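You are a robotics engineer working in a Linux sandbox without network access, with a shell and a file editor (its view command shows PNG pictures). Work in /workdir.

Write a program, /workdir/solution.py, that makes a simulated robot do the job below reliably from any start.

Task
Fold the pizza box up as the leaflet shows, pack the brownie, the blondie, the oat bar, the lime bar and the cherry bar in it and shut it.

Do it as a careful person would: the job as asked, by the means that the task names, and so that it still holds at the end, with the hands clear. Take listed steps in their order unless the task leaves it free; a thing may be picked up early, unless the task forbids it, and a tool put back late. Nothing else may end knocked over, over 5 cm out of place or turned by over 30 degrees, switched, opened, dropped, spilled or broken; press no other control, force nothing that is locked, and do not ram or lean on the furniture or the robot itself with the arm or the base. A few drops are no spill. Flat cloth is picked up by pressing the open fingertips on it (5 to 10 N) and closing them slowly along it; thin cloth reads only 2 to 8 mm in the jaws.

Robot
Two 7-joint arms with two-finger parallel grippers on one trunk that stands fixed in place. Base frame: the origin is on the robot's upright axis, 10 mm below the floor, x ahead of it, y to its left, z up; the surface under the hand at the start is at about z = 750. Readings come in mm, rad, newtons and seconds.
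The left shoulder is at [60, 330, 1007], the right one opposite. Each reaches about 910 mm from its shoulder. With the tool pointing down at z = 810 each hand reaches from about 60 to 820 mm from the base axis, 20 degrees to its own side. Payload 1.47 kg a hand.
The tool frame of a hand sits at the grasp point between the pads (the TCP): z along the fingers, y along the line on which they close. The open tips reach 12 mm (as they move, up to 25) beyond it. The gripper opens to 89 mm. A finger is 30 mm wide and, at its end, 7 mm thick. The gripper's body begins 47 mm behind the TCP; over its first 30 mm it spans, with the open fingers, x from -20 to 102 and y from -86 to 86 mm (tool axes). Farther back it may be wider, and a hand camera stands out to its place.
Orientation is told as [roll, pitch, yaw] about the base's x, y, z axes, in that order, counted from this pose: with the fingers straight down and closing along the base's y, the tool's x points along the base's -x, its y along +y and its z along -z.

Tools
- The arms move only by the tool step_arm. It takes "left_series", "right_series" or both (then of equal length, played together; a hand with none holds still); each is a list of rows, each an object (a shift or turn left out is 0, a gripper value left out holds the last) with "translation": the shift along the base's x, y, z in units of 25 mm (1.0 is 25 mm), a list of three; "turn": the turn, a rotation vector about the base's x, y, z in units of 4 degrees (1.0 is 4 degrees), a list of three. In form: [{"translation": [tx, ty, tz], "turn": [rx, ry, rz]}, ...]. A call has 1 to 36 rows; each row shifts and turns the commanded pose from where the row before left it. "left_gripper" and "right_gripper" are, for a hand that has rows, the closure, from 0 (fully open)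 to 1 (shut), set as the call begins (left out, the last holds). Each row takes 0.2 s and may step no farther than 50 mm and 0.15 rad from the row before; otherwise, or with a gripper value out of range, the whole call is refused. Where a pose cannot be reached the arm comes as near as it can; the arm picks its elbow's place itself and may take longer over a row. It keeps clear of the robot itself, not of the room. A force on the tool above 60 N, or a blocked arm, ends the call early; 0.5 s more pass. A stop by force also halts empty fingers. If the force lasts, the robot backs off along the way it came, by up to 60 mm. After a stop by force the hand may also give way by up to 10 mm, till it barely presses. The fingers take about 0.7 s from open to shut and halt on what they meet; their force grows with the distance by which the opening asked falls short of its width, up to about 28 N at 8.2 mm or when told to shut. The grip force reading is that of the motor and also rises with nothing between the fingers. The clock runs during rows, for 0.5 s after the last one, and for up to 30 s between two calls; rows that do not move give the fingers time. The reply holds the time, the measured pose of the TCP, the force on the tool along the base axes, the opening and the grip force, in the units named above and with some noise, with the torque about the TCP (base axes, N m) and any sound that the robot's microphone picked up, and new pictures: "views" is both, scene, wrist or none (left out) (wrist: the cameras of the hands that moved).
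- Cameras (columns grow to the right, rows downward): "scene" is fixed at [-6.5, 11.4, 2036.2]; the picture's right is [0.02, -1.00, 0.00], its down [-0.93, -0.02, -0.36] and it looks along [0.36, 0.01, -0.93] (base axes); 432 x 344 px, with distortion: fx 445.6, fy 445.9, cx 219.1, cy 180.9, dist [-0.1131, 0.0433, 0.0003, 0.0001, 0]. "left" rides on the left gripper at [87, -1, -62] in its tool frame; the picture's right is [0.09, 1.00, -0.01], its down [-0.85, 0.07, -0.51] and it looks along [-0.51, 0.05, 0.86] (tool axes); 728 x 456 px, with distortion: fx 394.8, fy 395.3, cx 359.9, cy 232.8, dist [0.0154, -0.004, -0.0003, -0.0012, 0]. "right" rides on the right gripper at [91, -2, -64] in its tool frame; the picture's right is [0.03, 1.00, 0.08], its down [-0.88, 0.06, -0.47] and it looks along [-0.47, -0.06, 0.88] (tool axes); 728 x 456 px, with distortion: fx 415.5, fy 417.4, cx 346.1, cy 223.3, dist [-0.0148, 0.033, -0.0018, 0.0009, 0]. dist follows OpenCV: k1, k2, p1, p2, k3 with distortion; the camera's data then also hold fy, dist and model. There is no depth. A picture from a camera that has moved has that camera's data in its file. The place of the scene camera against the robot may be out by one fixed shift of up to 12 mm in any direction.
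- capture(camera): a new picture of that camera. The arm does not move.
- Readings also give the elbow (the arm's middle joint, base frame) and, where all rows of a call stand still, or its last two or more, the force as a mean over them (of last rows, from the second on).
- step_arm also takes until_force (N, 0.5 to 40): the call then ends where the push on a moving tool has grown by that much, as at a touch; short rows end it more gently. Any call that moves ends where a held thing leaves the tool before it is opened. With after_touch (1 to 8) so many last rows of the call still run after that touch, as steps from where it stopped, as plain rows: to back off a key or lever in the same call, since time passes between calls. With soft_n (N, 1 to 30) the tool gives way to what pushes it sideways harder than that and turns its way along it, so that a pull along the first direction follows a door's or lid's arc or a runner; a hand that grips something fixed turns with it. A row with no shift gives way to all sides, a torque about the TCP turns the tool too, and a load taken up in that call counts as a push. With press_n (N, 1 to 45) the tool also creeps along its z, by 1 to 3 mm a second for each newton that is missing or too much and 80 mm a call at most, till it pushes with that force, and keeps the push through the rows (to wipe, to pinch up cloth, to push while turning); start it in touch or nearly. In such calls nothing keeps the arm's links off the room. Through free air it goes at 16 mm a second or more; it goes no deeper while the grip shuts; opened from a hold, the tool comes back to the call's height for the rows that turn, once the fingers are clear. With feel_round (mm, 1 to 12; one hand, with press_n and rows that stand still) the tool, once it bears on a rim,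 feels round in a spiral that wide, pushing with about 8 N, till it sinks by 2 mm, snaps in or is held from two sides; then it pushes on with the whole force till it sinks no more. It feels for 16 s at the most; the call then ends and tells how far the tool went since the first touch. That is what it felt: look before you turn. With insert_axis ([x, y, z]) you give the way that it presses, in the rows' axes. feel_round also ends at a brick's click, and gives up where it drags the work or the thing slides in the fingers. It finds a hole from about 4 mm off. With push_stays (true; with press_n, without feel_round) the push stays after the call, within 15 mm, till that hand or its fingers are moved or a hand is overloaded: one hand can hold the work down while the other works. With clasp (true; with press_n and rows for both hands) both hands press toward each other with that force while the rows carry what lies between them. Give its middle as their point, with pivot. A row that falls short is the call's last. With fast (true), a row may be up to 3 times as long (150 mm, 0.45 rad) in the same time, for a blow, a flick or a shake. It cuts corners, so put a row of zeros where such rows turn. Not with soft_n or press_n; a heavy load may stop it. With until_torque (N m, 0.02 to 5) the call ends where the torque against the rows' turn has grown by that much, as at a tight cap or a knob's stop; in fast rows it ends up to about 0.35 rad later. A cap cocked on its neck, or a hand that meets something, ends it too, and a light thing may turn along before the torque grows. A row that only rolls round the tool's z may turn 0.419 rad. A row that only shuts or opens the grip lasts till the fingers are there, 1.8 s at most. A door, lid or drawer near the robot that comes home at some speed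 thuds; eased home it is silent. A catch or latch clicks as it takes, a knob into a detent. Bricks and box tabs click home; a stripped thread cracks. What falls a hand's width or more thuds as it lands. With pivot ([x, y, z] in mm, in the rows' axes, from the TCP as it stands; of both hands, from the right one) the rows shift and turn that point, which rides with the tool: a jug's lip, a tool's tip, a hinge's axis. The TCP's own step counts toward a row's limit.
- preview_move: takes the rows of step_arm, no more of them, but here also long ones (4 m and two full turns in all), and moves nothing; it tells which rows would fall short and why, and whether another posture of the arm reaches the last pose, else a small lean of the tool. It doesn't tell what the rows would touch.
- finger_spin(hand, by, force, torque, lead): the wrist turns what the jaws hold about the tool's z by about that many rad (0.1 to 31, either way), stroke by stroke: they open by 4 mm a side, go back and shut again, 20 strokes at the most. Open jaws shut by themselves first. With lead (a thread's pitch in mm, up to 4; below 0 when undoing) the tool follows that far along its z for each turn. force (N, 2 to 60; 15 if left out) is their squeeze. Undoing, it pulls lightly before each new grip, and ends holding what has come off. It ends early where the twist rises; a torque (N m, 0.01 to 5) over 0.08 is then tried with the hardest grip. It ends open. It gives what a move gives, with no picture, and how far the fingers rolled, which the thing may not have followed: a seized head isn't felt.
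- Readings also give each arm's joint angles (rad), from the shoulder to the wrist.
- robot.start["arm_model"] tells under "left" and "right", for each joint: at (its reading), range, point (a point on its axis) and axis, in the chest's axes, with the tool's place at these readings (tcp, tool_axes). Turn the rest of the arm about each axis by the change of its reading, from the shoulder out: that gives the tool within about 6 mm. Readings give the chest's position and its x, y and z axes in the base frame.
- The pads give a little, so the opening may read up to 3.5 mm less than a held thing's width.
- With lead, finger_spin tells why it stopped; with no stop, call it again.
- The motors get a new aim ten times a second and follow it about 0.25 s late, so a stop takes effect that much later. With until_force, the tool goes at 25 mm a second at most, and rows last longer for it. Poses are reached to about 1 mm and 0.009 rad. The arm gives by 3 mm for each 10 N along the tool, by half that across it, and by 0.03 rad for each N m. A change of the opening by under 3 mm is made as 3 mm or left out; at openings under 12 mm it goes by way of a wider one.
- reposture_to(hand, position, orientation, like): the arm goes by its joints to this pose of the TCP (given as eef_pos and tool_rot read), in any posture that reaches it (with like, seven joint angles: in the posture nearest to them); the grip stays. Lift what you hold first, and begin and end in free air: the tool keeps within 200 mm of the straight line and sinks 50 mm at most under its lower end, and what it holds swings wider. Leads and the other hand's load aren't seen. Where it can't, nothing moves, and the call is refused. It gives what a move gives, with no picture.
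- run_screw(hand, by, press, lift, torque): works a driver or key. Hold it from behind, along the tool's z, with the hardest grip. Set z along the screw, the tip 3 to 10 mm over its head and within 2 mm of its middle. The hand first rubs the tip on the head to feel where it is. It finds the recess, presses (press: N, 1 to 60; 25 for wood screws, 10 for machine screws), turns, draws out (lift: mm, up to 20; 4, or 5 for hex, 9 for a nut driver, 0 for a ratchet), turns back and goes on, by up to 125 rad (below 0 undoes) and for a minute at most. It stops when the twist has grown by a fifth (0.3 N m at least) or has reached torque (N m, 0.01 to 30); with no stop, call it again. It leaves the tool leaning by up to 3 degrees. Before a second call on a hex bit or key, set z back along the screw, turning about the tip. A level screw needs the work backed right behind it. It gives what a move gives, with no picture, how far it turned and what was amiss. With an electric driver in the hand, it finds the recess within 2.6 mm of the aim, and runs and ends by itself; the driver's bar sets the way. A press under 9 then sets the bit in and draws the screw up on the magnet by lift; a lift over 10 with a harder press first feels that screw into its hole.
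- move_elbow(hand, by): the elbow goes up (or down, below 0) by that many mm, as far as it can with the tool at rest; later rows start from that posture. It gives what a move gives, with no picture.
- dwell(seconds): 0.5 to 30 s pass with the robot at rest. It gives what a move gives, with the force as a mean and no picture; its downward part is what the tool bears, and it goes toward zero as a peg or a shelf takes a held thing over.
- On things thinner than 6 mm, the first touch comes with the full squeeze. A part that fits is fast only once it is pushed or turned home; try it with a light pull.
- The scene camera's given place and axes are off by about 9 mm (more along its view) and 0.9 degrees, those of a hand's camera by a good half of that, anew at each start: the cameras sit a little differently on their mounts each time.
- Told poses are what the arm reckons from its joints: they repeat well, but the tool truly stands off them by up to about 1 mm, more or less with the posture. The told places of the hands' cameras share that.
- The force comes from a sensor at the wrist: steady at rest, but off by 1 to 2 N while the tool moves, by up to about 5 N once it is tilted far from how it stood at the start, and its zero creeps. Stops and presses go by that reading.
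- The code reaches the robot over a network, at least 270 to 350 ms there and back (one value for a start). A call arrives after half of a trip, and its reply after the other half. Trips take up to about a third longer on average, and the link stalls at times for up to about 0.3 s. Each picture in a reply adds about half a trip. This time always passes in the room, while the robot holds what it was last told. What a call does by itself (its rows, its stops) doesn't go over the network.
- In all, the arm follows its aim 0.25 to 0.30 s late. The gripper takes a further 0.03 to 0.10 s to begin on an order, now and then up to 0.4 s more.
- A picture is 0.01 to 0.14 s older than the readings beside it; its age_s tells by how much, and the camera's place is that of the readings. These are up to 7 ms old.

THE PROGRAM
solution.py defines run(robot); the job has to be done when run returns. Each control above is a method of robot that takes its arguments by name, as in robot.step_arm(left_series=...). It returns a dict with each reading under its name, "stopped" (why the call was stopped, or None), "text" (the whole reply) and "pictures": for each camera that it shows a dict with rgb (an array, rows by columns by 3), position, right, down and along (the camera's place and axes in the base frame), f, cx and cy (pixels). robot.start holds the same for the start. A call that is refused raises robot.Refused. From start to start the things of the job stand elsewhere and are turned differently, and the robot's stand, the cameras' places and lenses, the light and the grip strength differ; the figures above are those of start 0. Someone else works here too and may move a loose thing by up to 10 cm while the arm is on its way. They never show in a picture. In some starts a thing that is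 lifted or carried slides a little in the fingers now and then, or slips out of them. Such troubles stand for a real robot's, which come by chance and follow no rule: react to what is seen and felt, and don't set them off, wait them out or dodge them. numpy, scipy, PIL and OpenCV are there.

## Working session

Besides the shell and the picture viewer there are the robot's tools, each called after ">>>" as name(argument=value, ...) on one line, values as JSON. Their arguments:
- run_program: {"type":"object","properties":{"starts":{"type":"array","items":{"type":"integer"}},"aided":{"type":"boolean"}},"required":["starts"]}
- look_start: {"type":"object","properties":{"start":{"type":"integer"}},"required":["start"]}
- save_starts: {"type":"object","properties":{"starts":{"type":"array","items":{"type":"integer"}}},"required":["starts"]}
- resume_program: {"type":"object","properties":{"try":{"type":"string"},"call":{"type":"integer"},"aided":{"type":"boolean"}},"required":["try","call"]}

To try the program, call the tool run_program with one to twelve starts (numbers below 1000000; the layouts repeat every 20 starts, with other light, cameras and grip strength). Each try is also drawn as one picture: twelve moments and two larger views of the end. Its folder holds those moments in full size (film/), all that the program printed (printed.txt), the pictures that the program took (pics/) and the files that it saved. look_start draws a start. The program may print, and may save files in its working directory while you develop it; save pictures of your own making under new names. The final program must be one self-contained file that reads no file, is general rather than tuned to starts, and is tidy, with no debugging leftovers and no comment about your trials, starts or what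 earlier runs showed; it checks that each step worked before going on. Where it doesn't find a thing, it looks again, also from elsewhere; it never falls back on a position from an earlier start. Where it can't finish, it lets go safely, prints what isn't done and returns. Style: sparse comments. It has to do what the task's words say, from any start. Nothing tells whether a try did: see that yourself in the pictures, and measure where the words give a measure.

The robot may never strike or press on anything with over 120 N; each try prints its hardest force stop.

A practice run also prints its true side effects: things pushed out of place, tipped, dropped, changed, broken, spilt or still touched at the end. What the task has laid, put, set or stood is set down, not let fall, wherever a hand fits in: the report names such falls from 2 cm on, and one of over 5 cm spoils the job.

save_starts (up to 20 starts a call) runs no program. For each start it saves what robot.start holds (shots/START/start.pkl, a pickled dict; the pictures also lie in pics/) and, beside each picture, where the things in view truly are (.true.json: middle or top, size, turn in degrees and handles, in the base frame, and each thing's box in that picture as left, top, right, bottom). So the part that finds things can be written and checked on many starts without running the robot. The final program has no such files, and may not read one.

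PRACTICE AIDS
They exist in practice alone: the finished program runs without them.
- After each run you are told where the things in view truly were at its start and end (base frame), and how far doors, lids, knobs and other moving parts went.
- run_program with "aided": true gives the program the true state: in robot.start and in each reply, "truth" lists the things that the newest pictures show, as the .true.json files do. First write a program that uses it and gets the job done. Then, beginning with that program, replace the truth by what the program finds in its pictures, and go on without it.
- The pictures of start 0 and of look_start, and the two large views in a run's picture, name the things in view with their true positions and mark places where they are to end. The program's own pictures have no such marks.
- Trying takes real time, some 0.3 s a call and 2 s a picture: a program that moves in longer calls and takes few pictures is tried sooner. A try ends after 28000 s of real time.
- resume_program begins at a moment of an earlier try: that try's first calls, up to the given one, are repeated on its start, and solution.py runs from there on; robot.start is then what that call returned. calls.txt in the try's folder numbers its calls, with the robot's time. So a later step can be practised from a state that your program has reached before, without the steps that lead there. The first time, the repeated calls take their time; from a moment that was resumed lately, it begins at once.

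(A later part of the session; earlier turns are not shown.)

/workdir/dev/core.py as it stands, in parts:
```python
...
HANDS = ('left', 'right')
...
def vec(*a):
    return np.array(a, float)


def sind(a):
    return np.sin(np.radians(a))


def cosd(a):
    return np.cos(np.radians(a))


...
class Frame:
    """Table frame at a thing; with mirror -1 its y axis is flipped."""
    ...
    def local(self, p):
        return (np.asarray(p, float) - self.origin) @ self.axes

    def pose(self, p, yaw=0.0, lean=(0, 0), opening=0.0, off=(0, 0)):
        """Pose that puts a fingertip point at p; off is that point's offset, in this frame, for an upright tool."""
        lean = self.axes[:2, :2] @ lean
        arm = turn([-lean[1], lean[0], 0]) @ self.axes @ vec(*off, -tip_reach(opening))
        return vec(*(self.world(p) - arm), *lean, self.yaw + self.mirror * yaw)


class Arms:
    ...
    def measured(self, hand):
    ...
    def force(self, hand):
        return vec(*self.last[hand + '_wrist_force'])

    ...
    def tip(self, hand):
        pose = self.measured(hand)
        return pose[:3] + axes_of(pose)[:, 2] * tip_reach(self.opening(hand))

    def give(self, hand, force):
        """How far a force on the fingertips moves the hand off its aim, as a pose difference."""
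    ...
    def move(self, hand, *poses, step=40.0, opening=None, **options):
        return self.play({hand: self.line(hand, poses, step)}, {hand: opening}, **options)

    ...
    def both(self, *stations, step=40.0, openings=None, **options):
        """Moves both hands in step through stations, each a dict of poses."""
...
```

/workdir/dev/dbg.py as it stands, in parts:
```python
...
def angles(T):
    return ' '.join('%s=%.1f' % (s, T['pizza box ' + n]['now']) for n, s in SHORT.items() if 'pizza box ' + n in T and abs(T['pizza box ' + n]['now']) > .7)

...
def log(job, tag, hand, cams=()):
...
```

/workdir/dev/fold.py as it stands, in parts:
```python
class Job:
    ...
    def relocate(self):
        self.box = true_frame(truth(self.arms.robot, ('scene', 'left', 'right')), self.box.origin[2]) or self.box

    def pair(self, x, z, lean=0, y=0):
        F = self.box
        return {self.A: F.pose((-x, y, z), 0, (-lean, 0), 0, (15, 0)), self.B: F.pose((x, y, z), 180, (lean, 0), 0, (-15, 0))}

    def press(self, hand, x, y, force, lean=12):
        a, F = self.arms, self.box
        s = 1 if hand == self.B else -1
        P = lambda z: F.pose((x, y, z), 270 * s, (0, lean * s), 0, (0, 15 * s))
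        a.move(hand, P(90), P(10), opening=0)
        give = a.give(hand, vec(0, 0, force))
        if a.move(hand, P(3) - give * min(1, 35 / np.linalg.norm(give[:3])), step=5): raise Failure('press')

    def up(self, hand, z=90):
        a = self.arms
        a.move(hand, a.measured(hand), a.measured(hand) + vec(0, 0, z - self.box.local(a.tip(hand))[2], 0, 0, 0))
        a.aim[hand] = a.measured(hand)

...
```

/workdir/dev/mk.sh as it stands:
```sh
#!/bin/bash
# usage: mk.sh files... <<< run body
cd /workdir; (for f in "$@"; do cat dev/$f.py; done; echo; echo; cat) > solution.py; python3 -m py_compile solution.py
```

>>> resume_program(try="052_start6", call=87, aided=true)

```text
start 6: the program ran to its end; ended at 238 s after 31 calls; force stops 0; side effects: bake box is still touched; picture: runs/060_start6/film.png
truly, at the start (base frame, mm): pizza box middle [460.0, -27.0, 734.0], turned 0.0 degrees; brownie middle [668.0, -16.0, 755.0], turned -3.0 degrees; pizza box inside top [460.0, -25.0, 736.0], turned 0.0 degrees; blondie middle [692.0, -168.0, 755.0], turned 16.0 degrees; oat bar middle [666.0, 146.0, 755.0], turned 142.0 degrees; lime bar middle [681.0, 62.0, 756.0], turned 172.0 degrees; cherry bar middle [694.0, -77.0, 756.0], turned 20.0 degrees; pizza box right lid wing middle [563.0, 202.0, 734.0], turned to 0.0 degrees (shut 90.0, open 0.0); pizza box lid middle [462.0, 199.0, 734.0], turned to 0.0 degrees (shut 90.0, open 0.0); pizza box right back ear middle [572.0, 87.0, 734.0], turned to 0.0 degrees (shut 90.0, open 0.0); pizza box back wall middle [461.0, 89.0, 734.0], turned to -0.0 degrees (shut 90.0, open 0.0); pizza box lid flap middle [463.0, 305.0, 734.0], turned to 0.0 degrees (shut 90.0, open 0.0); pizza box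 left lid wing middle [362.0, 203.0, 734.0], turned to 0.0 degrees (shut 90.0, open 0.0); pizza box inner wall middle [459.0, -197.0, 734.0], turned to 0.0 degrees (shut 90.0, open 0.0); pizza box left back ear middle [351.0, 89.0, 734.0], turned to 0.0 degrees (shut 90.0, open 0.0); pizza box wall top middle [459.0, -170.0, 734.0], turned to -0.0 degrees (shut 90.0, open 0.0)
truly, at the end (base frame, mm): pizza box middle [465.0, -27.0, 734.0], turned -1.0 degrees; brownie middle [668.0, -16.0, 755.0], turned -3.0 degrees; pizza box inside top [465.0, -26.0, 736.0], turned -1.0 degrees; blondie middle [692.0, -168.0, 755.0], turned 16.0 degrees; oat bar middle [666.0, 146.0, 755.0], turned 142.0 degrees; lime bar middle [681.0, 62.0, 756.0], turned 172.0 degrees; cherry bar middle [694.0, -77.0, 756.0], turned 20.0 degrees; pizza box inner wall middle [464.0, -112.0, 758.0], turned to 86.3 degrees (shut 90.0, open 0.0); pizza box wall top middle [464.0, -116.0, 782.0], turned to 92.8 degrees (shut 90.0, open 0.0); pizza box left side middle [379.0, -26.0, 758.0], turned to 91.5 degrees (shut 90.0, open 0.0); pizza box front wall middle [464.0, -119.0, 758.0], turned to 89.4 degrees (shut 90.0, open 0.0); pizza box right side middle [551.0, -28.0, 758.0], turned to 91.5 degrees (shut 90.0, open 0.0); pizza box left back ear middle [407.0, 59.0, 757.0], turned to 95.4 degrees (shut 90.0, open 0.0); pizza box right back ear middle [525.0, 58.0, 757.0], turned to 95.1 degrees (shut 90.0, open 0.0); pizza box back wall middle [466.0, 84.0, 748.0], turned to 36.5 degrees (shut 90.0, open 0.0); pizza box lid flap middle [468.0, 250.0, 883.0], turned to 30.8 degrees (shut 90.0, open 0.0)
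truly, parts that move: pizza box right lid wing turns from 90 (shut) to 0 (open) degrees: 0 at the start, 0 to 0.1 on the way, 0.1 at the end; pizza box lid turns from 90 (shut) to 0 (open) degrees: 0 at the start, -0.3 to 14.7 on the way, -0.3 at the end; pizza box right back ear turns from 90 (shut) to 0 (open) degrees: 0 at the start, 0 to 95.1 on the way, 95.1 at the end; pizza box back wall turns from 90 (shut) to 0 (open) degrees: -0 at the start, -0 to 89.8 on the way, 36.5 at the end; pizza box lid flap turns from 90 (shut) to 0 (open) degrees: 0 at the start, 0 to 47.2 on the way, 30.8 at the end; pizza box left lid wing turns from 90 (shut) to 0 (open) degrees: 0 at the start, 0 to 0.1 on the way, 0.1 at the end; pizza box inner wall turns from 90 (shut) to 0 (open) degrees: 0 at the start, 0 to 86.3 on the way, 86.3 at the end; pizza box left back ear turns from 90 (shut) to 0 (open) degrees: 0 at the start, 0 to 95.4 on the way, 95.4 at the end
load t=201 [ -0.2 367.2   0.3] F [-0.9 24.5  5. ] o0.0 oth [-1.8 -1.7 36.1] Ls=91.5 Rs=91.5 Lbe=95.4 Rbe=95.1 box [-0.1 -0.1] -0.0 
arc t=203 [ -0.2 365.9  10.3] F [ 0.4 24.3  2. ] o0.0 oth [-1.8 -1.8 35.7] Ls=91.5 Rs=91.5 Lbe=95.4 Rbe=95.1 fl=14.5 box [-0.1 -0.1] 0.3 
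arc t=205 [ -0.1 362.   20.5] F [ 0.6 21.8  7.4] o0.0 oth [-1.5 -1.5 35.8] Ls=91.5 Rs=91.5 Lbe=95.4 Rbe=95.1 fl=30.5 box [-0.1 -0.1] 0.3 
arc t=206 [ -0.1 355.2  29.7] F [ 0.1 19.7 14.7] o0.0 oth [-1.6 -1.5 35.9] Ls=91.5 Rs=91.5 Lbe=95.4 Rbe=95.1 fl=47.2 box [-0.1 -0.1] 0.3 
under t=210 [  0.7 374.1   1.7] F [-0.   0.2  1.3] o0.0 oth [-1.6 -1.4 35.7] Ls=91.5 Rs=91.5 Lbe=95.4 Rbe=95.1 fl=30.7 box [-0.1 -0.1] 0.3 
t6 t=218 [  0.3 355.3  19. ] F [-0.2  1.2  0.1] o0.0 oth [-2.8 -1.7 20.1] Ls=91.5 Rs=91.5 Lbe=95.4 Rbe=95.1 fw=89.4 wt=92.8 iw=86.3 bw=1.3 lid=1.8 fl=34.4 box [ 0.  -0.2] 0.0 
t20 t=220 [  0.6 341.1  75.5] F [-0.3  1.2 -0.3] o0.0 oth [-2.3 -1.1 19.8] Ls=91.5 Rs=91.5 Lbe=95.4 Rbe=95.1 fw=89.4 wt=92.8 iw=86.3 bw=8.5 lid=8.4 fl=34.9 box [ 0.  -0.1] 0.1 
t40 t=223 [  0.5 297.7 146.5] F [-0.5  1.3 -0.9] o0.0 oth [-2.7 -1.1 19.7] Ls=91.5 Rs=91.5 Lbe=95.4 Rbe=95.1 fw=89.4 wt=92.8 iw=86.3 bw=22.1 lid=14.6 fl=38.2 box [ 0.  -0.1] 0.1 
t70 t=226 [  0.6 191.4 217.4] F [-0.5  1.5  0.5] o0.0 oth [-2.6 -1.  20.1] Ls=91.5 Rs=91.5 Lbe=95.4 Rbe=95.1 fw=89.4 wt=92.8 iw=86.3 bw=54.1 lid=14.5 fl=37.3 box [0.  0.1] -0.1 
t100 t=230 [  1.1  62.1 228.1] F [-0.2  1.1  0.3] o0.0 oth [-2.5 -1.2 20. ] Ls=91.5 Rs=91.5 Lbe=95.4 Rbe=95.1 fw=89.4 wt=92.8 iw=86.3 bw=89.1 lid=11.5 fl=34.5 box [0.  0.1] -0.1 
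free t=238 [  0.8 345.  276.3] F [ 0.1  0.2 -0.4] o0.0 oth [-2.2 -0.9 19.6] Ls=91.5 Rs=91.5 Lbe=95.4 Rbe=95.1 fw=89.4 wt=92.8 iw=86.3 bw=36.5 fl=30.8 box [0.  0.1] -0.1
```

```bash
cd /workdir; grep -n "" runs/060_start6/calls.txt | sed -n '103,120p' | cut -d: -f2 | tr '\n' ';'
dev/mk.sh core dbg fold <<'EOF'
def run(robot):
    j = Job(robot, 733); a = j.arms; A, B = j.A, j.B; F = j.box
    P = lambda y, z, lean=0: F.pose((0, y, z), 270, (0, lean), 0, (0, -15))
    H = lambda y, z, l=12: F.pose((0, y, z), -270, (0, -l), 0, (0, 15))
    a.move(B, P(385, 200, 10))
    j.up(A); a.move(A, *[H(91.5 + 100 * cosd(t) - 2 * sind(t), 1.5 + 100 * sind(t) + 7 * cosd(t)) for t in (65, 50, 40, 30, 20, 10, 5)], step=10); log(j, 'down', A, ['scene'])
    a.move(A, H(191.5, 9.2) - a.give(A, vec(0, 0, 20)), step=5); log(j, 'flat', A, ['scene'])
    a.move(B, P(362, 60), P(360, 6, 4))
    def face(t, r=30):
        if t < 90: return P(313 + 39 * cosd(t) + 1.5 * sind(t) - 1, min(39 * sind(t) - 10, r))
        return P(313 + r * cosd(t) + .5 * sind(t), 1.5 + r * sind(t) - .5 * cosd(t), (t - 90) / 5)
    a.move(B, *[face(t) for t in (30, 40, 50, 60, 75, 90, 105)], views='wrist'); log(j, 'f105', B)
    a.move(B, face(90), face(60), views='wrist'); log(j, 'rel', B)
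    a.move(B, *[face(t) for t in (75, 90, 105, 120)], views='wrist'); log(j, 'f120', B)
    a.move(B, face(105), face(90), face(60), P(340, 120), views='wrist'); log(j, 'rel', B)
    j.up(A); log(j, 'free', A, ['scene', A, B])
EOF
```

```text
103 211.7 s step_arm;104 214.2 s step_arm;105 216.0 s step_arm;106 217.7 s step_arm;107 218.0 s capture;108 220.2 s step_arm;109 220.6 s capture;110 222.9 s step_arm;111 223.3 s capture;112 226.2 s step_arm;113 226.5 s capture;114 229.5 s step_arm;115 229.9 s capture;116 232.8 s dwell;117 237.5 s step_arm;118 237.8 s capture;
```

>>> resume_program(try="060_start6", call=118, aided=true)

```text
start 6: the program ran to its end; ended at 265 s after 18 calls; force stops 0; side effects: none; picture: runs/061_start6/film.png
truly, at the start (base frame, mm): pizza box middle [460.0, -27.0, 734.0], turned 0.0 degrees; brownie middle [668.0, -16.0, 755.0], turned -3.0 degrees; pizza box inside top [460.0, -25.0, 736.0], turned 0.0 degrees; blondie middle [692.0, -168.0, 755.0], turned 16.0 degrees; oat bar middle [666.0, 146.0, 755.0], turned 142.0 degrees; lime bar middle [681.0, 62.0, 756.0], turned 172.0 degrees; cherry bar middle [694.0, -77.0, 756.0], turned 20.0 degrees; pizza box right lid wing middle [563.0, 202.0, 734.0], turned to 0.0 degrees (shut 90.0, open 0.0); pizza box lid middle [462.0, 199.0, 734.0], turned to 0.0 degrees (shut 90.0, open 0.0); pizza box right back ear middle [572.0, 87.0, 734.0], turned to 0.0 degrees (shut 90.0, open 0.0); pizza box back wall middle [461.0, 89.0, 734.0], turned to -0.0 degrees (shut 90.0, open 0.0); pizza box lid flap middle [463.0, 305.0, 734.0], turned to 0.0 degrees (shut 90.0, open 0.0); pizza box left lid wing middle [362.0, 203.0, 734.0], turned to 0.0 degrees (shut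 90.0, open 0.0); pizza box inner wall middle [459.0, -197.0, 734.0], turned to 0.0 degrees (shut 90.0, open 0.0); pizza box left back ear middle [351.0, 89.0, 734.0], turned to 0.0 degrees (shut 90.0, open 0.0); pizza box wall top middle [459.0, -170.0, 734.0], turned to -0.0 degrees (shut 90.0, open 0.0)
truly, at the end (base frame, mm): pizza box middle [465.0, -27.0, 734.0], turned -1.0 degrees; brownie middle [668.0, -16.0, 755.0], turned -3.0 degrees; blondie middle [692.0, -168.0, 755.0], turned 16.0 degrees; oat bar middle [666.0, 146.0, 755.0], turned 142.0 degrees; lime bar middle [681.0, 62.0, 756.0], turned 172.0 degrees; cherry bar middle [694.0, -77.0, 756.0], turned 20.0 degrees; pizza box lid middle [467.0, 178.0, 806.0], turned to -0.4 degrees (shut 90.0, open 0.0); pizza box lid flap middle [468.0, 250.0, 872.0], turned to 60.8 degrees (shut 90.0, open 0.0); pizza box left lid wing middle [366.0, 182.0, 808.0], turned to 0.1 degrees (shut 90.0, open 0.0); pizza box back wall middle [466.0, 85.0, 747.0], turned to 32.6 degrees (shut 90.0, open 0.0); pizza box right lid wing middle [568.0, 180.0, 808.0], turned to 0.1 degrees (shut 90.0, open 0.0); pizza box right side middle [551.0, -28.0, 758.0], turned to 91.5 degrees (shut 90.0, open 0.0); pizza box wall top middle [464.0, -116.0, 782.0], turned to 92.8 degrees (shut 90.0, open 0.0); pizza box inner wall middle [464.0, -112.0, 758.0], turned to 86.3 degrees (shut 90.0, open 0.0); marble slab middle [678.0, -3.0, 738.0], turned -87.0 degrees; box leaflet middle [866.0, 57.0, 865.0], turned -93.0 degrees
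truly, parts that move: pizza box right lid wing turns from 90 (shut) to 0 (open) degrees: 0 at the start, 0 to 0.1 on the way, 0.1 at the end; pizza box lid turns from 90 (shut) to 0 (open) degrees: 0 at the start, -1.1 to 0 on the way, -0.4 at the end; pizza box right back ear turns from 90 (shut) to 0 (open) degrees: 0 at the start, 0 to 95.1 on the way, 94.5 at the end; pizza box back wall turns from 90 (shut) to 0 (open) degrees: -0 at the start, -0 to 89.8 on the way, 32.6 at the end; pizza box lid flap turns from 90 (shut) to 0 (open) degrees: 0 at the start, 0 to 120.5 on the way, 60.8 at the end; pizza box left lid wing turns from 90 (shut) to 0 (open) degrees: 0 at the start, 0 to 0.1 on the way, 0.1 at the end; pizza box inner wall turns from 90 (shut) to 0 (open) degrees: 0 at the start, 0 to 86.3 on the way, 86.3 at the end; pizza box left back ear turns from 90 (shut) to 0 (open) degrees: 0 at the start, 0 to 95.4 on the way, 94.8 at the end
down t=248 [  0.  176.1  14. ] F [0.2 0.  0.3] o0.0 oth [-0.4  0.9  0.1] Ls=91.5 Rs=91.5 Lbe=95.0 Rbe=94.7 bw=29.5 lid=-1.1 fl=30.8 box [0.5 5.8] 0.3 
flat t=251 [ -1.7 174.7   5.4] F [-2.8 -0.9 21.1] o0.0 oth [-0.1  1.  -0.1] Ls=91.5 Rs=91.5 Lbe=94.8 Rbe=94.5 iw=86.3 bw=29.5 fl=30.7 box [0.4 9.3] 0.0 
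f105 t=256 [ -0.1 322.7  29.2] F [-0.6  4.2  0.8] o0.0 oth [-2.6 -1.3 21.1] Ls=91.5 Rs=91.5 Lbe=94.8 Rbe=94.5 iw=86.3 bw=29.5 fl=103.2 box [0.4 9.3] 0.0 
rel t=257 [ -0.5 348.2  23.4] F [0.4 1.1 0.4] o0.0 oth [-2.5 -1.4 21.6] Ls=91.5 Rs=91.5 Lbe=94.8 Rbe=94.5 iw=86.3 bw=29.5 fl=62.2 box [0.4 9.3] 0.0 
f120 t=259 [  0.6 314.1  26.6] F [-0.   3.7  1.5] o0.0 oth [-2.5 -1.4 21.5] Ls=91.5 Rs=91.5 Lbe=94.8 Rbe=94.5 iw=86.3 bw=29.5 fl=120.5 box [0.4 9.3] 0.0 
rel t=261 [ -0.6 356.  119.8] F [0.2 1.  0.1] o0.0 oth [-2.1 -1.2 20.5] Ls=91.5 Rs=91.5 Lbe=94.8 Rbe=94.5 iw=86.3 bw=29.5 fl=60.8 box [0.4 9.3] 0.0 
free t=263 [ -1.6 173.7  89.2] F [-0.1 -0.3 -0.3] o0.0 oth [ 0.4  1.1 -0.1] Ls=91.5 Rs=91.5 Lbe=94.8 Rbe=94.5 wt=92.8 iw=86.3 bw=32.6 fl=60.8 box [ 0.6 -0.2] 0.3
```

```bash
cd /workdir; tail -19 runs/061_start6/calls.txt | tr '\n' ';'
dev/mk.sh core dbg fold <<'EOF'
def run(robot):
    j = Job(robot, 733); a = j.arms; A, B = j.A, j.B; F = j.box = Frame(465, -27.2, 733, -0.6)
    P = lambda y, z, lean=0: F.pose((0, y, z), 270, (0, lean), 0, (0, -15))
    def face(t, r=30):
        if t < 90: return P(313 + 39 * cosd(t) + 1.5 * sind(t) - 1, min(39 * sind(t) - 10, r))
        return P(313 + r * cosd(t) + .5 * sind(t), 1.5 + r * sind(t) - .5 * cosd(t), min((t - 90) / 5, 8))
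    for hold in (0, 0, 3, 10, 30):
        a.move(B, P(350, 60), face(45), *[face(t) for t in (60, 75, 90, 105, 120, 135, 150, 165)], face(175) - a.give(B, vec(0, 0, 10)), views='wrist'); T = {t['name']: t for t in a.last['truth']}; print(hold, angles(T), a.force(B), F.local(a.tip(B)))
        if hold: robot.dwell(seconds=hold)
        a.move(B, *[face(t) for t in (165, 150, 135, 120, 105, 90, 75, 60)], P(350, 60), views='wrist'); T = {t['name']: t for t in a.last['truth']}; print(' ->', angles(T))
    robot.dwell(seconds=30); log(j, 'later', B, [B])
EOF
```

```text
118 237.8 s capture;119 238.3 s capture;120 238.8 s capture;121 239.3 s capture;122 240.9 s step_arm;123 242.6 s step_arm;124 248.2 s step_arm;125 248.6 s capture;126 250.8 s step_arm;127 251.1 s capture;128 253.4 s step_arm;129 255.6 s step_arm;130 257.1 s step_arm;131 258.9 s step_arm;132 261.1 s step_arm;133 263.1 s step_arm;134 263.4 s capture;135 263.9 s capture;136 264.4 s capture;
```

>>> resume_program(try="061_start6", call=132, aided=true)

```text
start 6: the program ran to its end; ended at 373 s after 18 calls; force stops 0; side effects: bake box lid is still touched; picture: runs/062_start6/film.png
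truly, at the start (base frame, mm): pizza box middle [460.0, -27.0, 734.0], turned 0.0 degrees; brownie middle [668.0, -16.0, 755.0], turned -3.0 degrees; pizza box inside top [460.0, -25.0, 736.0], turned 0.0 degrees; blondie middle [692.0, -168.0, 755.0], turned 16.0 degrees; oat bar middle [666.0, 146.0, 755.0], turned 142.0 degrees; lime bar middle [681.0, 62.0, 756.0], turned 172.0 degrees; cherry bar middle [694.0, -77.0, 756.0], turned 20.0 degrees; pizza box right lid wing middle [563.0, 202.0, 734.0], turned to 0.0 degrees (shut 90.0, open 0.0); pizza box lid middle [462.0, 199.0, 734.0], turned to 0.0 degrees (shut 90.0, open 0.0); pizza box right back ear middle [572.0, 87.0, 734.0], turned to 0.0 degrees (shut 90.0, open 0.0); pizza box back wall middle [461.0, 89.0, 734.0], turned to -0.0 degrees (shut 90.0, open 0.0); pizza box lid flap middle [463.0, 305.0, 734.0], turned to 0.0 degrees (shut 90.0, open 0.0); pizza box left lid wing middle [362.0, 203.0, 734.0], turned to 0.0 degrees (shut 90.0, open 0.0); pizza box inner wall middle [459.0, -197.0, 734.0], turned to 0.0 degrees (shut 90.0, open 0.0); pizza box left back ear middle [351.0, 89.0, 734.0], turned to 0.0 degrees (shut 90.0, open 0.0); pizza box wall top middle [459.0, -170.0, 734.0], turned to -0.0 degrees (shut 90.0, open 0.0)
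truly, at the end (base frame, mm): pizza box middle [465.0, -15.0, 779.0], turned -1.0 degrees; brownie middle [668.0, -16.0, 755.0], turned -3.0 degrees; blondie middle [692.0, -168.0, 755.0], turned 16.0 degrees; oat bar middle [666.0, 146.0, 755.0], turned 142.0 degrees; lime bar middle [681.0, 62.0, 756.0], turned 172.0 degrees; cherry bar middle [694.0, -77.0, 756.0], turned 20.0 degrees; pizza box back wall middle [466.0, 89.0, 734.0], turned to 29.5 degrees (shut 90.0, open 0.0); pizza box lid middle [467.0, 200.0, 734.0], turned to 0.0 degrees (shut 90.0, open 0.0); pizza box lid flap middle [468.0, 281.0, 753.0], turned to 103.6 degrees (shut 90.0, open 0.0); pizza box left back ear middle [407.0, 72.0, 757.0], turned to 94.8 degrees (shut 90.0, open 0.0); pizza box right back ear middle [525.0, 71.0, 757.0], turned to 94.5 degrees (shut 90.0, open 0.0); pizza box left lid wing middle [367.0, 204.0, 734.0], turned to 0.2 degrees (shut 90.0, open 0.0); pizza box right lid wing middle [568.0, 202.0, 734.0], turned to 0.1 degrees (shut 90.0, open 0.0); pizza box right side middle [551.0, -4.0, 800.0], turned to 91.5 degrees (shut 90.0, open 0.0); pizza box wall top middle [465.0, -68.0, 865.0], turned to 92.8 degrees (shut 90.0, open 0.0); pizza box front wall middle [465.0, -83.0, 846.0], turned to 89.4 degrees (shut 90.0, open 0.0)
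truly, parts that move: pizza box right lid wing turns from 90 (shut) to 0 (open) degrees: 0 at the start, 0 to 0.1 on the way, 0.1 at the end; pizza box lid turns from 90 (shut) to 0 (open) degrees: 0 at the start, -1.1 to 0 on the way, 0 at the end; pizza box right back ear turns from 90 (shut) to 0 (open) degrees: 0 at the start, 0 to 95.1 on the way, 94.5 at the end; pizza box back wall turns from 90 (shut) to 0 (open) degrees: -0 at the start, -0 to 36.5 on the way, 29.5 at the end; pizza box lid flap turns from 90 (shut) to 0 (open) degrees: 0 at the start, 0 to 172 on the way, 103.6 at the end; pizza box left lid wing turns from 90 (shut) to 0 (open) degrees: 0 at the start, 0 to 0.2 on the way, 0.2 at the end; pizza box inner wall turns from 90 (shut) to 0 (open) degrees: 0 at the start, 0 to 86.3 on the way, 86.3 at the end; pizza box left back ear turns from 90 (shut) to 0 (open) degrees: 0 at the start, 0 to 95.4 on the way, 94.8 at the end
0 Rs=91.5 Lbe=94.8 Rbe=94.5 fw=89.4 wt=92.8 bw=29.5 fl=172.0 [-2.2  2.4 19. ] [  0.7 297.7   4.7]
 -> Rs=91.5 Lbe=94.8 Rbe=94.5 fw=89.4 wt=92.8 bw=29.5 fl=91.2
0 Rs=91.5 Lbe=94.8 Rbe=94.5 fw=89.4 wt=92.8 bw=29.5 fl=172.0 [-1.4  3.1 16.8] [  0.5 298.3   4.7]
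 -> Rs=91.5 Lbe=94.8 Rbe=94.5 fw=89.4 wt=92.8 bw=29.5 fl=96.2
3 Rs=91.5 Lbe=94.8 Rbe=94.5 fw=89.4 wt=92.8 bw=29.5 fl=172.0 [-2.   2.4 18.1] [  0.4 298.5   4.6]
 -> Rs=91.5 Lbe=94.8 Rbe=94.5 fw=89.4 wt=92.8 bw=29.5 fl=102.4
10 Rs=91.5 Lbe=94.8 Rbe=94.5 fw=89.4 wt=92.8 bw=29.5 fl=172.0 [-1.9  3.3 17.7] [  0.6 298.6   4.3]
 -> Rs=91.5 Lbe=94.8 Rbe=94.5 fw=89.4 wt=92.8 bw=29.5 fl=103.6
30 Rs=91.5 Lbe=94.8 Rbe=94.5 fw=89.4 wt=92.8 bw=29.5 fl=172.0 [-0.8  3.1 16.5] [  0.5 298.5   4.7]
 -> Rs=91.5 Lbe=94.8 Rbe=94.5 fw=89.4 wt=92.8 bw=29.5 fl=103.6
later t=341 [  0.4 364.9  59.4] F [0.4 0.9 0.2] o0.0 oth [-1.2 -0.6 20.7] Rs=91.5 Lbe=94.8 Rbe=94.5 fw=89.4 wt=92.8 bw=29.5 fl=103.6 box [-0.  12.5] -0.2
```

```bash
cd /workdir
cat >> dev/fold.py <<'EOF'

    def crease_wings(self):
        a, F, A, B = self.arms, self.box, self.A, self.B
        S = lambda x, z, lean=0: self.pair(x, z, lean, 240)
        a.both(S(127, 150), S(127, 10), openings={A: 0, B: 0})
        a.aim = {h: a.measured(h) for h in HANDS}
        def arc(t, n, down=0):
            p = S(81.7 + 40 * cosd(t) + 1.5 * sind(t), 1.5 + 40 * sind(t) - 1.5 * cosd(t), -2)
            f = 4 * min(1, t / 9)
            return {h: p[h] - a.give(h, F.axes @ vec(s * (n * cosd(t) + f * sind(t)), 0, n * sind(t) - f * cosd(t) + down)) for h, s in ((A, -1), (B, 1))}
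        a.both(S(126, -1))
        a.both(arc(0, 0, 3), arc(0, 8, 3), arc(0, 18, 3), arc(0, 26, 2), *[arc(t, 26) for t in range(0, 43, 6)], views='wrist'); log(self, 'wings', B)
        a.both(arc(42, 10), S(116, 25), S(128, 30), S(128, 120), step=8, views='wrist'); log(self, 'rel', B)

    def pry_flap(self):
        a, F, A, B = self.arms, self.box, self.A, self.B
        P = lambda y, z, lean=0: F.pose((0, y, z), 270, (0, lean), 0, (0, -15))
        a.move(B, P(358, 90)); self.press(A, 0, 195, 42, 12)
        a.move(B, P(358, 8)); a.aim[B] = a.measured(B)
        a.move(B, P(356, -1, -2))
        def arc(t, n, down=0):
            f = 4 * min(1, t / 9); L = 39
            return P(313 + L * cosd(t) + 1.5 * sind(t), 1.5 + L * sind(t) - 1.5 * cosd(t), -2) - a.give(B, F.axes @ vec(0, (n * cosd(t) + f * sind(t)), n * sind(t) - f * cosd(t) + down))
        a.move(B, arc(0, 0, 3), arc(0, 8, 3), arc(0, 15, 3), arc(0, 22, 2), *[arc(t, 22) for t in range(0, 43, 7)])
        a.move(B, arc(42, 8), P(350, 22), P(360, 14), P(359, 4, 8), step=8, views='wrist'); log(self, 'under', B)

    def raise_back(self):
        a, F, A, B = self.arms, self.box, self.A, self.B
        P = lambda y, z, lean=0: F.pose((0, y, z), 270, (0, lean), 0, (0, -15))
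        self.up(A); self.press(A, 0, -20, 20, 4)
        a.move(B, *[P(91.5 + 250 * cosd(t), 238 * sind(t), min(8 + 2 * t, 22)) for t in (1, 3, 6, 10, 15, *range(20, 101, 10))], step=15); log(self, 'back', B, ['scene'])
        a.move(B, *[P(91.5 + 250 * cosd(t), 238 * sind(t), 22) for t in (85, 70, 55, 45)], P(330, 170, 10), P(385, 170, 10), step=25); log(self, 'free', B, ['scene'])

    def fold_lid_parts(self, wing=172, hold=3):
        a, F, A, B = self.arms, self.box, self.A, self.B
        H = lambda y, z, l=12: F.pose((0, y, z), -270, (0, -l), 0, (0, 15))
        self.up(A); a.move(A, *[H(91.5 + 100 * cosd(t) - 2 * sind(t), 1.5 + 100 * sind(t) + 7 * cosd(t)) for t in (65, 50, 40, 30, 20, 10, 5)], step=10)
        a.move(A, H(191.5, 9.2) - a.give(A, vec(0, 0, 20)), step=5); log(self, 'flat', A, ['scene'])
        for hinge, out, yaw, most in (((0, 313), (0, 1), 270, 175), ((81.7, 275), (1, 0), 180, wing), ((-81.7, 275), (-1, 0), 180, wing)):
            out = vec(*out)
            P = lambda d, z, lean=0: F.pose((*(hinge + out * d), z), yaw, out * lean + vec(0, 12 * abs(out[0])), 0, -15 * out)
            def face(t, r=30):
                if t < 90: return P(39 * cosd(t) + 1.5 * sind(t) - 1, max(4, min(39 * sind(t) - 10, r)))
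                return P(r * cosd(t) + .5 * sind(t), 1.5 + r * sind(t) - .5 * cosd(t), min((t - 90) / 5, 8))
            a.move(B, P(47, 75), P(47, 5), *[face(t) for t in (20, 30, 40, 50, 60, 75, 90, 105, 120, 135, 150, min(most, 165))], *[face(most) - a.give(B, vec(0, 0, 4))] * int(hold * 5), views='wrist'); log(self, 'most', B)
            a.move(B, *[face(t) for t in (150, 135, 120, 105, 90, 75, 60)], P(30, 75), views='wrist'); log(self, 'rel', B)
        a.move(B, F.pose((0, 385, 75), 270))
        a.move(A, *[H(91.5 + 100 * cosd(t) - 2 * sind(t), 1.5 + 100 * sind(t) + 7 * cosd(t)) for t in (0, 10, 20, 30, 40, 50, 65)], H(60, 120), step=15); log(self, 'rocked', A, ['scene'])
EOF
dev/mk.sh core dbg fold <<'EOF'
def run(robot):
    j = Job(robot, 733); a = j.arms; A, B = j.A, j.B; F = j.box
    j.up(B, 120); j.up(A, 120)
    a.both({A: F.pose((-140, 0, 150), 0), B: F.pose((140, 240, 150), 180)})
    j.crease_wings(); j.relocate(); F = j.box
    a.both({A: F.pose((-100, 100, 120), -90), B: F.pose((100, 370, 120), 270)})
    j.pry_flap(); j.raise_back(); j.fold_lid_parts(160, 3)
EOF
```

```text
(no output)
```

>>> resume_program(try="052_start6", call=87, aided=true)

```text
start 6: the program ran to its end; ended at 309 s after 42 calls; force stops 0; side effects: none; picture: runs/063_start6/film.png
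truly, at the start (base frame, mm): pizza box middle [460.0, -27.0, 734.0], turned 0.0 degrees; brownie middle [668.0, -16.0, 755.0], turned -3.0 degrees; pizza box inside top [460.0, -25.0, 736.0], turned 0.0 degrees; blondie middle [692.0, -168.0, 755.0], turned 16.0 degrees; oat bar middle [666.0, 146.0, 755.0], turned 142.0 degrees; lime bar middle [681.0, 62.0, 756.0], turned 172.0 degrees; cherry bar middle [694.0, -77.0, 756.0], turned 20.0 degrees; pizza box right lid wing middle [563.0, 202.0, 734.0], turned to 0.0 degrees (shut 90.0, open 0.0); pizza box lid middle [462.0, 199.0, 734.0], turned to 0.0 degrees (shut 90.0, open 0.0); pizza box right back ear middle [572.0, 87.0, 734.0], turned to 0.0 degrees (shut 90.0, open 0.0); pizza box back wall middle [461.0, 89.0, 734.0], turned to -0.0 degrees (shut 90.0, open 0.0); pizza box lid flap middle [463.0, 305.0, 734.0], turned to 0.0 degrees (shut 90.0, open 0.0); pizza box left lid wing middle [362.0, 203.0, 734.0], turned to 0.0 degrees (shut 90.0, open 0.0); pizza box inner wall middle [459.0, -197.0, 734.0], turned to 0.0 degrees (shut 90.0, open 0.0); pizza box left back ear middle [351.0, 89.0, 734.0], turned to 0.0 degrees (shut 90.0, open 0.0); pizza box wall top middle [459.0, -170.0, 734.0], turned to -0.0 degrees (shut 90.0, open 0.0)
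truly, at the end (base frame, mm): pizza box middle [458.0, -30.0, 734.0], turned -3.0 degrees; pizza box inside top [459.0, -28.0, 736.0], turned -3.0 degrees; blondie middle [692.0, -168.0, 755.0], turned 16.0 degrees; oat bar middle [666.0, 146.0, 755.0], turned 142.0 degrees; lime bar middle [681.0, 62.0, 756.0], turned 172.0 degrees; cherry bar middle [694.0, -77.0, 756.0], turned 20.0 degrees; pizza box lid flap middle [475.0, 254.0, 839.0], turned to 98.5 degrees (shut 90.0, open 0.0); pizza box right back ear middle [522.0, 53.0, 757.0], turned to 94.5 degrees (shut 90.0, open 0.0); pizza box left back ear middle [404.0, 59.0, 757.0], turned to 94.8 degrees (shut 90.0, open 0.0); pizza box back wall middle [465.0, 84.0, 744.0], turned to 24.4 degrees (shut 90.0, open 0.0); pizza box right side middle [544.0, -35.0, 758.0], turned to 91.5 degrees (shut 90.0, open 0.0); pizza box left side middle [373.0, -25.0, 758.0], turned to 91.5 degrees (shut 90.0, open 0.0); pizza box lid middle [471.0, 185.0, 788.0], turned to -1.3 degrees (shut 90.0, open 0.0); pizza box left lid wing middle [370.0, 192.0, 792.0], turned to 10.2 degrees (shut 90.0, open 0.0); pizza box right lid wing middle [551.0, 176.0, 807.0], turned to 93.7 degrees (shut 90.0, open 0.0); marble slab middle [678.0, -3.0, 738.0], turned -87.0 degrees
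truly, parts that move: pizza box right lid wing turns from 90 (shut) to 0 (open) degrees: 0 at the start, 0 to 162.4 on the way, 93.7 at the end; pizza box lid turns from 90 (shut) to 0 (open) degrees: 0 at the start, -1.3 to 13.2 on the way, -1.3 at the end; pizza box right back ear turns from 90 (shut) to 0 (open) degrees: 0 at the start, 0 to 95.1 on the way, 94.5 at the end; pizza box back wall turns from 90 (shut) to 0 (open) degrees: -0 at the start, -0.2 to 88.9 on the way, 24.4 at the end; pizza box lid flap turns from 90 (shut) to 0 (open) degrees: 0 at the start, 0 to 172 on the way, 98.5 at the end; pizza box left lid wing turns from 90 (shut) to 0 (open) degrees: 0 at the start, 0 to 33.2 on the way, 10.2 at the end; pizza box inner wall turns from 90 (shut) to 0 (open) degrees: 0 at the start, 0 to 86.3 on the way, 86.3 at the end; pizza box left back ear turns from 90 (shut) to 0 (open) degrees: 0 at the start, 0 to 95.4 on the way, 94.8 at the end
wings t=205 [125.6 239.9  24.1] F [25.5  0.4 11. ] o0.0 oth [-28.4  -2.2  10.4] Rs=91.5 Lbe=95.4 Rbe=95.1 Lw=33.2 Rw=36.6 box [-1.6 -1.5] 0.6 
rel t=210 [142.8 240.1 119.6] F [ 0.5  0.3 -0.1] o0.0 oth [ 0.  -0.2  0.1] Rs=91.5 Lbe=95.4 Rbe=95.1 Lw=12.6 Rw=14.7 box [-1.8 -1.5] 0.8 
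under t=235 [ -0.1 374.1   2.2] F [0.1 0.6 0. ] o0.0 oth [ 0.3  0.8 40.4] Ls=91.5 Rs=91.5 Lbe=95.4 Rbe=95.1 Lw=12.6 Rw=14.7 fl=16.7 box [-0.1  0. ] -0.0 
back t=250 [  0.6  63.7 228.6] F [0.  5.1 0.6] o0.0 oth [-1.7  1.7 17.6] Ls=91.5 Rs=91.5 Lbe=95.4 Rbe=95.1 wt=92.8 iw=86.3 bw=88.9 lid=13.2 fl=15.7 box [0.5 0.2] 0.1 ['the right wrist leant on something, up to 5 N']
free t=255 [ -0.6 398.1 166.9] F [ 0.1  0.8 -0.4] o0.0 oth [-1.1  0.  18.5] Ls=91.5 Rs=91.5 Lbe=95.4 Rbe=95.1 wt=92.8 iw=86.3 bw=31.1 fl=15.6 box [ 0.4 -0.1] -0.2 ['the right wrist leant on something, up to 5 N']
flat t=265 [ -1.6 174.7   5.2] F [-3.  -1.7 20.7] o0.0 oth [ 0.1  1.  -0.1] Ls=91.5 Rs=91.5 Lbe=94.9 Rbe=94.6 bw=25.7 Lw=12.6 Rw=14.7 fl=15.6 box [0.5 7.2] 0.1 
most t=273 [ -0.8 296.8   4.9] F [-2.2  3.3 13.3] o0.0 oth [-0.7 -0.5 19.6] Ls=91.5 Rs=91.5 Lbe=94.9 Rbe=94.6 bw=25.7 Lw=12.6 Rw=14.7 fl=172.0 box [0.5 7.2] 0.1 
rel t=276 [ -0.6 357.   74.1] F [0.9 0.7 0.2] o0.0 oth [-0.8 -0.6 19.6] Ls=91.5 Rs=91.5 Lbe=94.9 Rbe=94.6 bw=25.7 Lw=12.6 Rw=14.7 fl=98.5 box [0.5 7.2] 0.1 
most t=286 [ 69.9 272.8   9.9] F [2.3 1.1 3.2] o0.0 oth [-0.9 -0.6 19.8] Ls=91.5 Rs=91.5 Lbe=94.9 Rbe=94.6 bw=25.7 Lw=12.6 Rw=162.4 fl=98.5 box [0.5 7.2] 0.1 
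rel t=289 [126.4 273.5  74.8] F [0.4 1.  0.1] o0.0 oth [-0.9 -0.4 19.8] Ls=91.5 Rs=91.5 Lbe=94.9 Rbe=94.6 bw=25.7 Lw=12.6 Rw=93.7 fl=98.5 box [0.5 7.2] 0.1 
most t=297 [-69.7 273.    7.5] F [0.4 1.6 3. ] o0.0 oth [ 1.2 -0.7 19.8] Ls=91.5 Rs=91.5 Lbe=94.8 Rbe=94.5 bw=25.4 Lw=9.1 Rw=93.7 fl=98.5 box [-4.   6.5] -3.6 
rel t=300 [-126.7  273.5   74.4] F [ 0.3  1.2 -0.1] o0.0 oth [ 0.9 -1.1 20.1] Ls=91.5 Rs=91.5 Lbe=94.8 Rbe=94.5 bw=25.4 Lw=10.2 Rw=93.7 fl=98.5 box [-4.   6.5] -3.6 
rocked t=308 [ -0.3  45.3 116.5] F [0.1 0.1 0.3] o0.0 oth [0.6 1.  0. ] Ls=91.5 Rs=91.5 Lbe=94.8 Rbe=94.5 iw=86.3 bw=24.4 lid=-1.3 Lw=10.2 Rw=93.7 fl=98.5 box [-4.5 -1. ] -3.6
```

```bash
cd /workdir
python3 - <<'EOF'
s=open('dev/fold.py').read()
s=s.replace("*[arc(t, 26) for t in range(0, 43, 6)], views","*[arc(t, 26) for t in range(0, 43, 6)], *[arc(44, 14)] * 12, views")
s=s.replace("*[arc(t, 22) for t in range(0, 43, 7)])","*[arc(t, 22) for t in range(0, 43, 7)], *[arc(42, 12)] * 12)")
s=s.replace("self.press(A, 0, -20, 20, 4)","self.press(A, 0, -60, 20, 6)").replace("*range(20, 101, 10))]","*range(20, 91, 10), 99)]")
s+='''
    def close(self):
        a, F, A, B = self.arms, self.box, self.A, self.B
        def P(back, lid):
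            t = back + lid
            lean = np.interp(t, (70, 130), (22, 0))
            end = vec(91.5, 1.5) + 48.2 * vec(cosd(back), sind(back)) + 174 * vec(cosd(t), sind(t)) + 1.5 * vec(sind(t), -cosd(t))
            along = max(t, 90 - lean)
            return F.pose((0, *(end - 18 * vec(cosd(along), sind(along)))), 270, (0, lean), 0, (0, -15))
        H = lambda z: F.pose((0, -88, z), -270, (0, -10))
        a.move(A, H(110), H(56)); a.move(A, H(51) - a.give(A, vec(0, 0, 12)), step=4)
        a.move(B, P(15, 0) + vec(0, 50, 0, 0, 0, 0), P(15, 0) + vec(0, 5, 0, 0, 0, 0), step=20)
        a.move(B, P(22, 0), P(30, 6), *[P(b, 12) for b in (40, 50, 60, 70, 80, 88)], P(88, 25), step=15); log(self, 'up', B, ['scene'])
        a.move(A, H(60), F.pose((0, -220, 90), -270, (0, -10))); log(self, 'free', B, ['scene'])
        for lid in (35, 45, 55, 65, 72, 78, 84, 90):
            a.move(B, P(88, lid), step=6, views='wrist'); log(self, 'l%d' % lid, B)
        for f in (5, 12):
            a.move(B, P(88, 92) - a.give(B, vec(0, 0, f)), step=2, views='wrist'); log(self, 'f%d' % f, B)
        a.robot.dwell(seconds=4)
        a.move(B, P(88, 80), P(88, 50), step=6, views='wrist'); log(self, 'off', B)
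'''
open('dev/fold.py','w').write(s)
EOF
(sed -n '/^def run/,$p' runs/063_start6/solution.py; echo "    j.relocate(); j.close()") | dev/mk.sh core dbg fold
```

```text
(no output)
```

>>> resume_program(try="052_start6", call=87, aided=true)

```text
start 6: the simulator could not run this start; take another
```

```bash
cd /workdir && ls runs | tail -3; ls -la runs/064* 2>/dev/null; cut -c1-250 runs/064*/printed.txt 2>/dev/null | tail -20; df -h /workdir | tail -1
```

```text
062_start6
063_start6
064_start6
total 44
drwxr-xr-x  4 agent agent  4096 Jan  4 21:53 .
drwxr-xr-x 65 agent agent  4096 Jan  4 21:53 ..
drwxr-xr-x  2 agent agent  4096 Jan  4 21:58 .link
drwxr-xr-x  2 agent agent  4096 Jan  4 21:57 pics
-rw-r--r--  1 agent agent  4036 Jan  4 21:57 printed.txt
-rw-r--r--  1 agent agent 20703 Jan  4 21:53 solution.py
flat t=272 [ -2.6 174.6   5.1] F [-1.  -1.5 21.4] o0.0 oth [0.4 1.  0.3] Ls=91.5 Rs=91.5 Lbe=94.9 Rbe=94.6 bw=26.6 Lw=22.5 Rw=21.1 fl=19.9 box [0.4 8.1] -0.1 
most t=279 [  0.1 297.1   4.8] F [-3.1  3.7 14.6] o0.0 oth [-0.5 -1.6 21.2] Ls=91.5 Rs=91.5 Lbe=94.9 Rbe=94.6 bw=26.6 Lw=22.5 Rw=21.1 fl=172.0 box [0.4 8.1] -0.1 
rel t=282 [ -0.3 356.8  73.7] F [ 0.8  0.8 -0.3] o0.0 oth [-0.9 -2.1 21.3] Ls=91.5 Rs=91.5 Lbe=94.9 Rbe=94.6 bw=26.6 Lw=22.5 Rw=21.1 fl=98.6 box [0.4 8.1] -0.1 
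most t=293 [ 69.7 273.6   9.9] F [2.9 0.6 3.5] o0.0 oth [-0.8 -1.8 21.4] Ls=91.5 Rs=91.5 Lbe=94.9 Rbe=94.6 bw=26.6 Lw=22.5 Rw=162.2 fl=98.6 box [0.4 8.1] -0.1 
rel t=296 [126.3 273.6  73.6] F [ 0.2  0.9 -0.8] o0.0 oth [-0.5 -1.6 21.1] Ls=91.5 Rs=91.5 Lbe=94.9 Rbe=94.6 bw=26.6 Lw=22.5 Rw=93.5 fl=98.6 box [0.4 8.1] -0.1 
most t=304 [-69.4 273.8   7.7] F [-1.4  0.7  3.5] o0.0 oth [-0.9 -1.7 21.5] Ls=91.5 Rs=91.5 Lbe=94.9 Rbe=94.6 bw=26.6 Lw=166.4 Rw=93.5 fl=98.6 box [0.4 8.4] -0.0 
rel t=307 [-126.7  274.3   73.8] F [ 0.1  0.6 -0.1] o0.0 oth [-1.1 -2.1 21.4] Ls=91.5 Rs=91.5 Lbe=94.9 Rbe=94.6 bw=26.6 Lw=94.6 Rw=93.5 fl=98.6 box [0.4 8.4] -0.0 
rocked t=316 [ -0.3  45.2 116.8] F [ 0.  -0.1  0.1] o0.0 oth [0.7 0.7 0.2] Ls=91.5 Rs=91.5 Lbe=94.9 Rbe=94.6 iw=86.3 bw=26.1 lid=-1.2 Lw=94.6 Rw=93.5 fl=98.6 box [ 0.5 -0.1] -0.0 
up t=330 [  0.5  48.8 190.4] F [0.8 1.9 0.2] o0.0 oth [-1.5 -1.1 12.7] Ls=91.5 Rs=91.5 wt=92.8 iw=86.3 bw=90.7 lid=20.7 Lw=94.6 Rw=93.5 fl=98.6 box [0. 0.] 0.0 
free t=333 [  0.5  49.  190.5] F [0.6 2.  0.6] o0.0 oth [ 0.1  0.1 -0.1] Rbe=94.6 fw=89.4 wt=92.8 iw=86.3 bw=90.7 lid=20.1 Lw=94.6 Rw=93.5 fl=98.6 box [0.3 0.2] 0.1 
l35 t=335 [  0.   24.6 179.5] F [0.9 1.8 1.1] o0.0 oth [0.1 0.2 0.1] Lbe=94.9 fw=89.4 wt=92.8 iw=86.3 bw=90.7 lid=27.1 Lw=94.5 Rw=93.5 fl=98.6 box [ 0.3 -1.1] 0.1 
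l45 t=337 [ -0.7   3.6 163.4] F [0.6 1.6 0.9] o0.0 oth [0.  0.  0.1] Lbe=94.9 fw=89.4 wt=92.8 iw=86.3 bw=90.7 lid=38.5 Lw=94.5 Rw=93.5 fl=98.6 box [ 0.3 -1.1] 0.1 
l55 t=340 [  0.1 -14.5 142.8] F [0.8 1.8 0.8] o0.0 oth [0.1 0.1 0.3] Ls=91.5 Rs=91.5 fw=89.4 wt=92.8 bw=90.7 lid=50.6 Lw=94.5 Rw=93.5 fl=98.6 box [ 0.1 -1.1] 0.1 
l65 t=342 [  0.  -29.7 120.5] F [1.1 1.5 0.3] o0.0 oth [0.2 0.  0.1] Ls=91.5 Rs=91.5 fw=89.4 wt=92.8 iw=86.3 lid=62.3 Lw=94.5 Rw=93.5 fl=98.6 box [ 0.  -0.3] 0.1 
l72 t=344 [  0.4 -37.1 102.9] F [0.9 1.2 0.7] o0.0 oth [0. 0. 0.] Ls=91.5 Rs=91.5 fw=89.4 wt=92.8 iw=86.3 lid=69.4 Lw=94.5 Rw=93.5 fl=98.6 box [ 0.  -0.3] 0.1 
l78 t=345 [  0.7 -41.6  87.7] F [0.9 0.8 0.8] o0.0 oth [ 0.2 -0.1  0.1] Ls=91.5 Rs=91.5 fw=89.4 wt=92.8 iw=86.3 lid=75.3 Lw=94.5 Rw=93.5 fl=98.6 box [ 0.  -0.3] 0.1 
l84 t=347 [  0.7 -45.2  71.3] F [1.4 0.8 0.9] o0.0 oth [ 0.2 -0.1  0.1] Ls=91.5 Rs=91.5 fw=89.4 wt=92.8 iw=86.3 lid=81.7 Lw=94.5 Rw=93.5 fl=98.5 box [ 0.  -0.3] 0.1 
l90 t=349 [  0.3 -46.6  54.8] F [1.  1.1 0.8] o0.0 oth [0.2 0.  0.1] Ls=91.5 Rs=91.5 fw=89.4 wt=92.8 iw=86.3 lid=87.9 Lw=94.5 Rw=93.5 fl=98.5 box [ 0.  -0.3] 0.1 
f5 t=351 [ -0.8 -46.   46. ] F [0.5 1.1 0.5] o0.0 oth [ 0.1 -0.1  0.2] Ls=91.5 Rs=91.5 fw=89.4 wt=92.8 iw=86.3 lid=91.7 Lw=94.5 Rw=93.5 fl=98.4 box [ 0.  -0.3] 0.1 
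f12 t=352 [ -1.1 -45.5  45.6] F [1.2 1.  7.1] o0.0 oth [ 0.3 -0.3  0.1] Ls=91.5 Rs=91.5 fw=89.4 wt=92.8 iw=86.3 lid=91.7 Lw=94.5 Rw=93.5 fl=98.4 box [ 0.  -0.3] 0.1 
/dev/vda        252G  2.0G   80G   3% /
```

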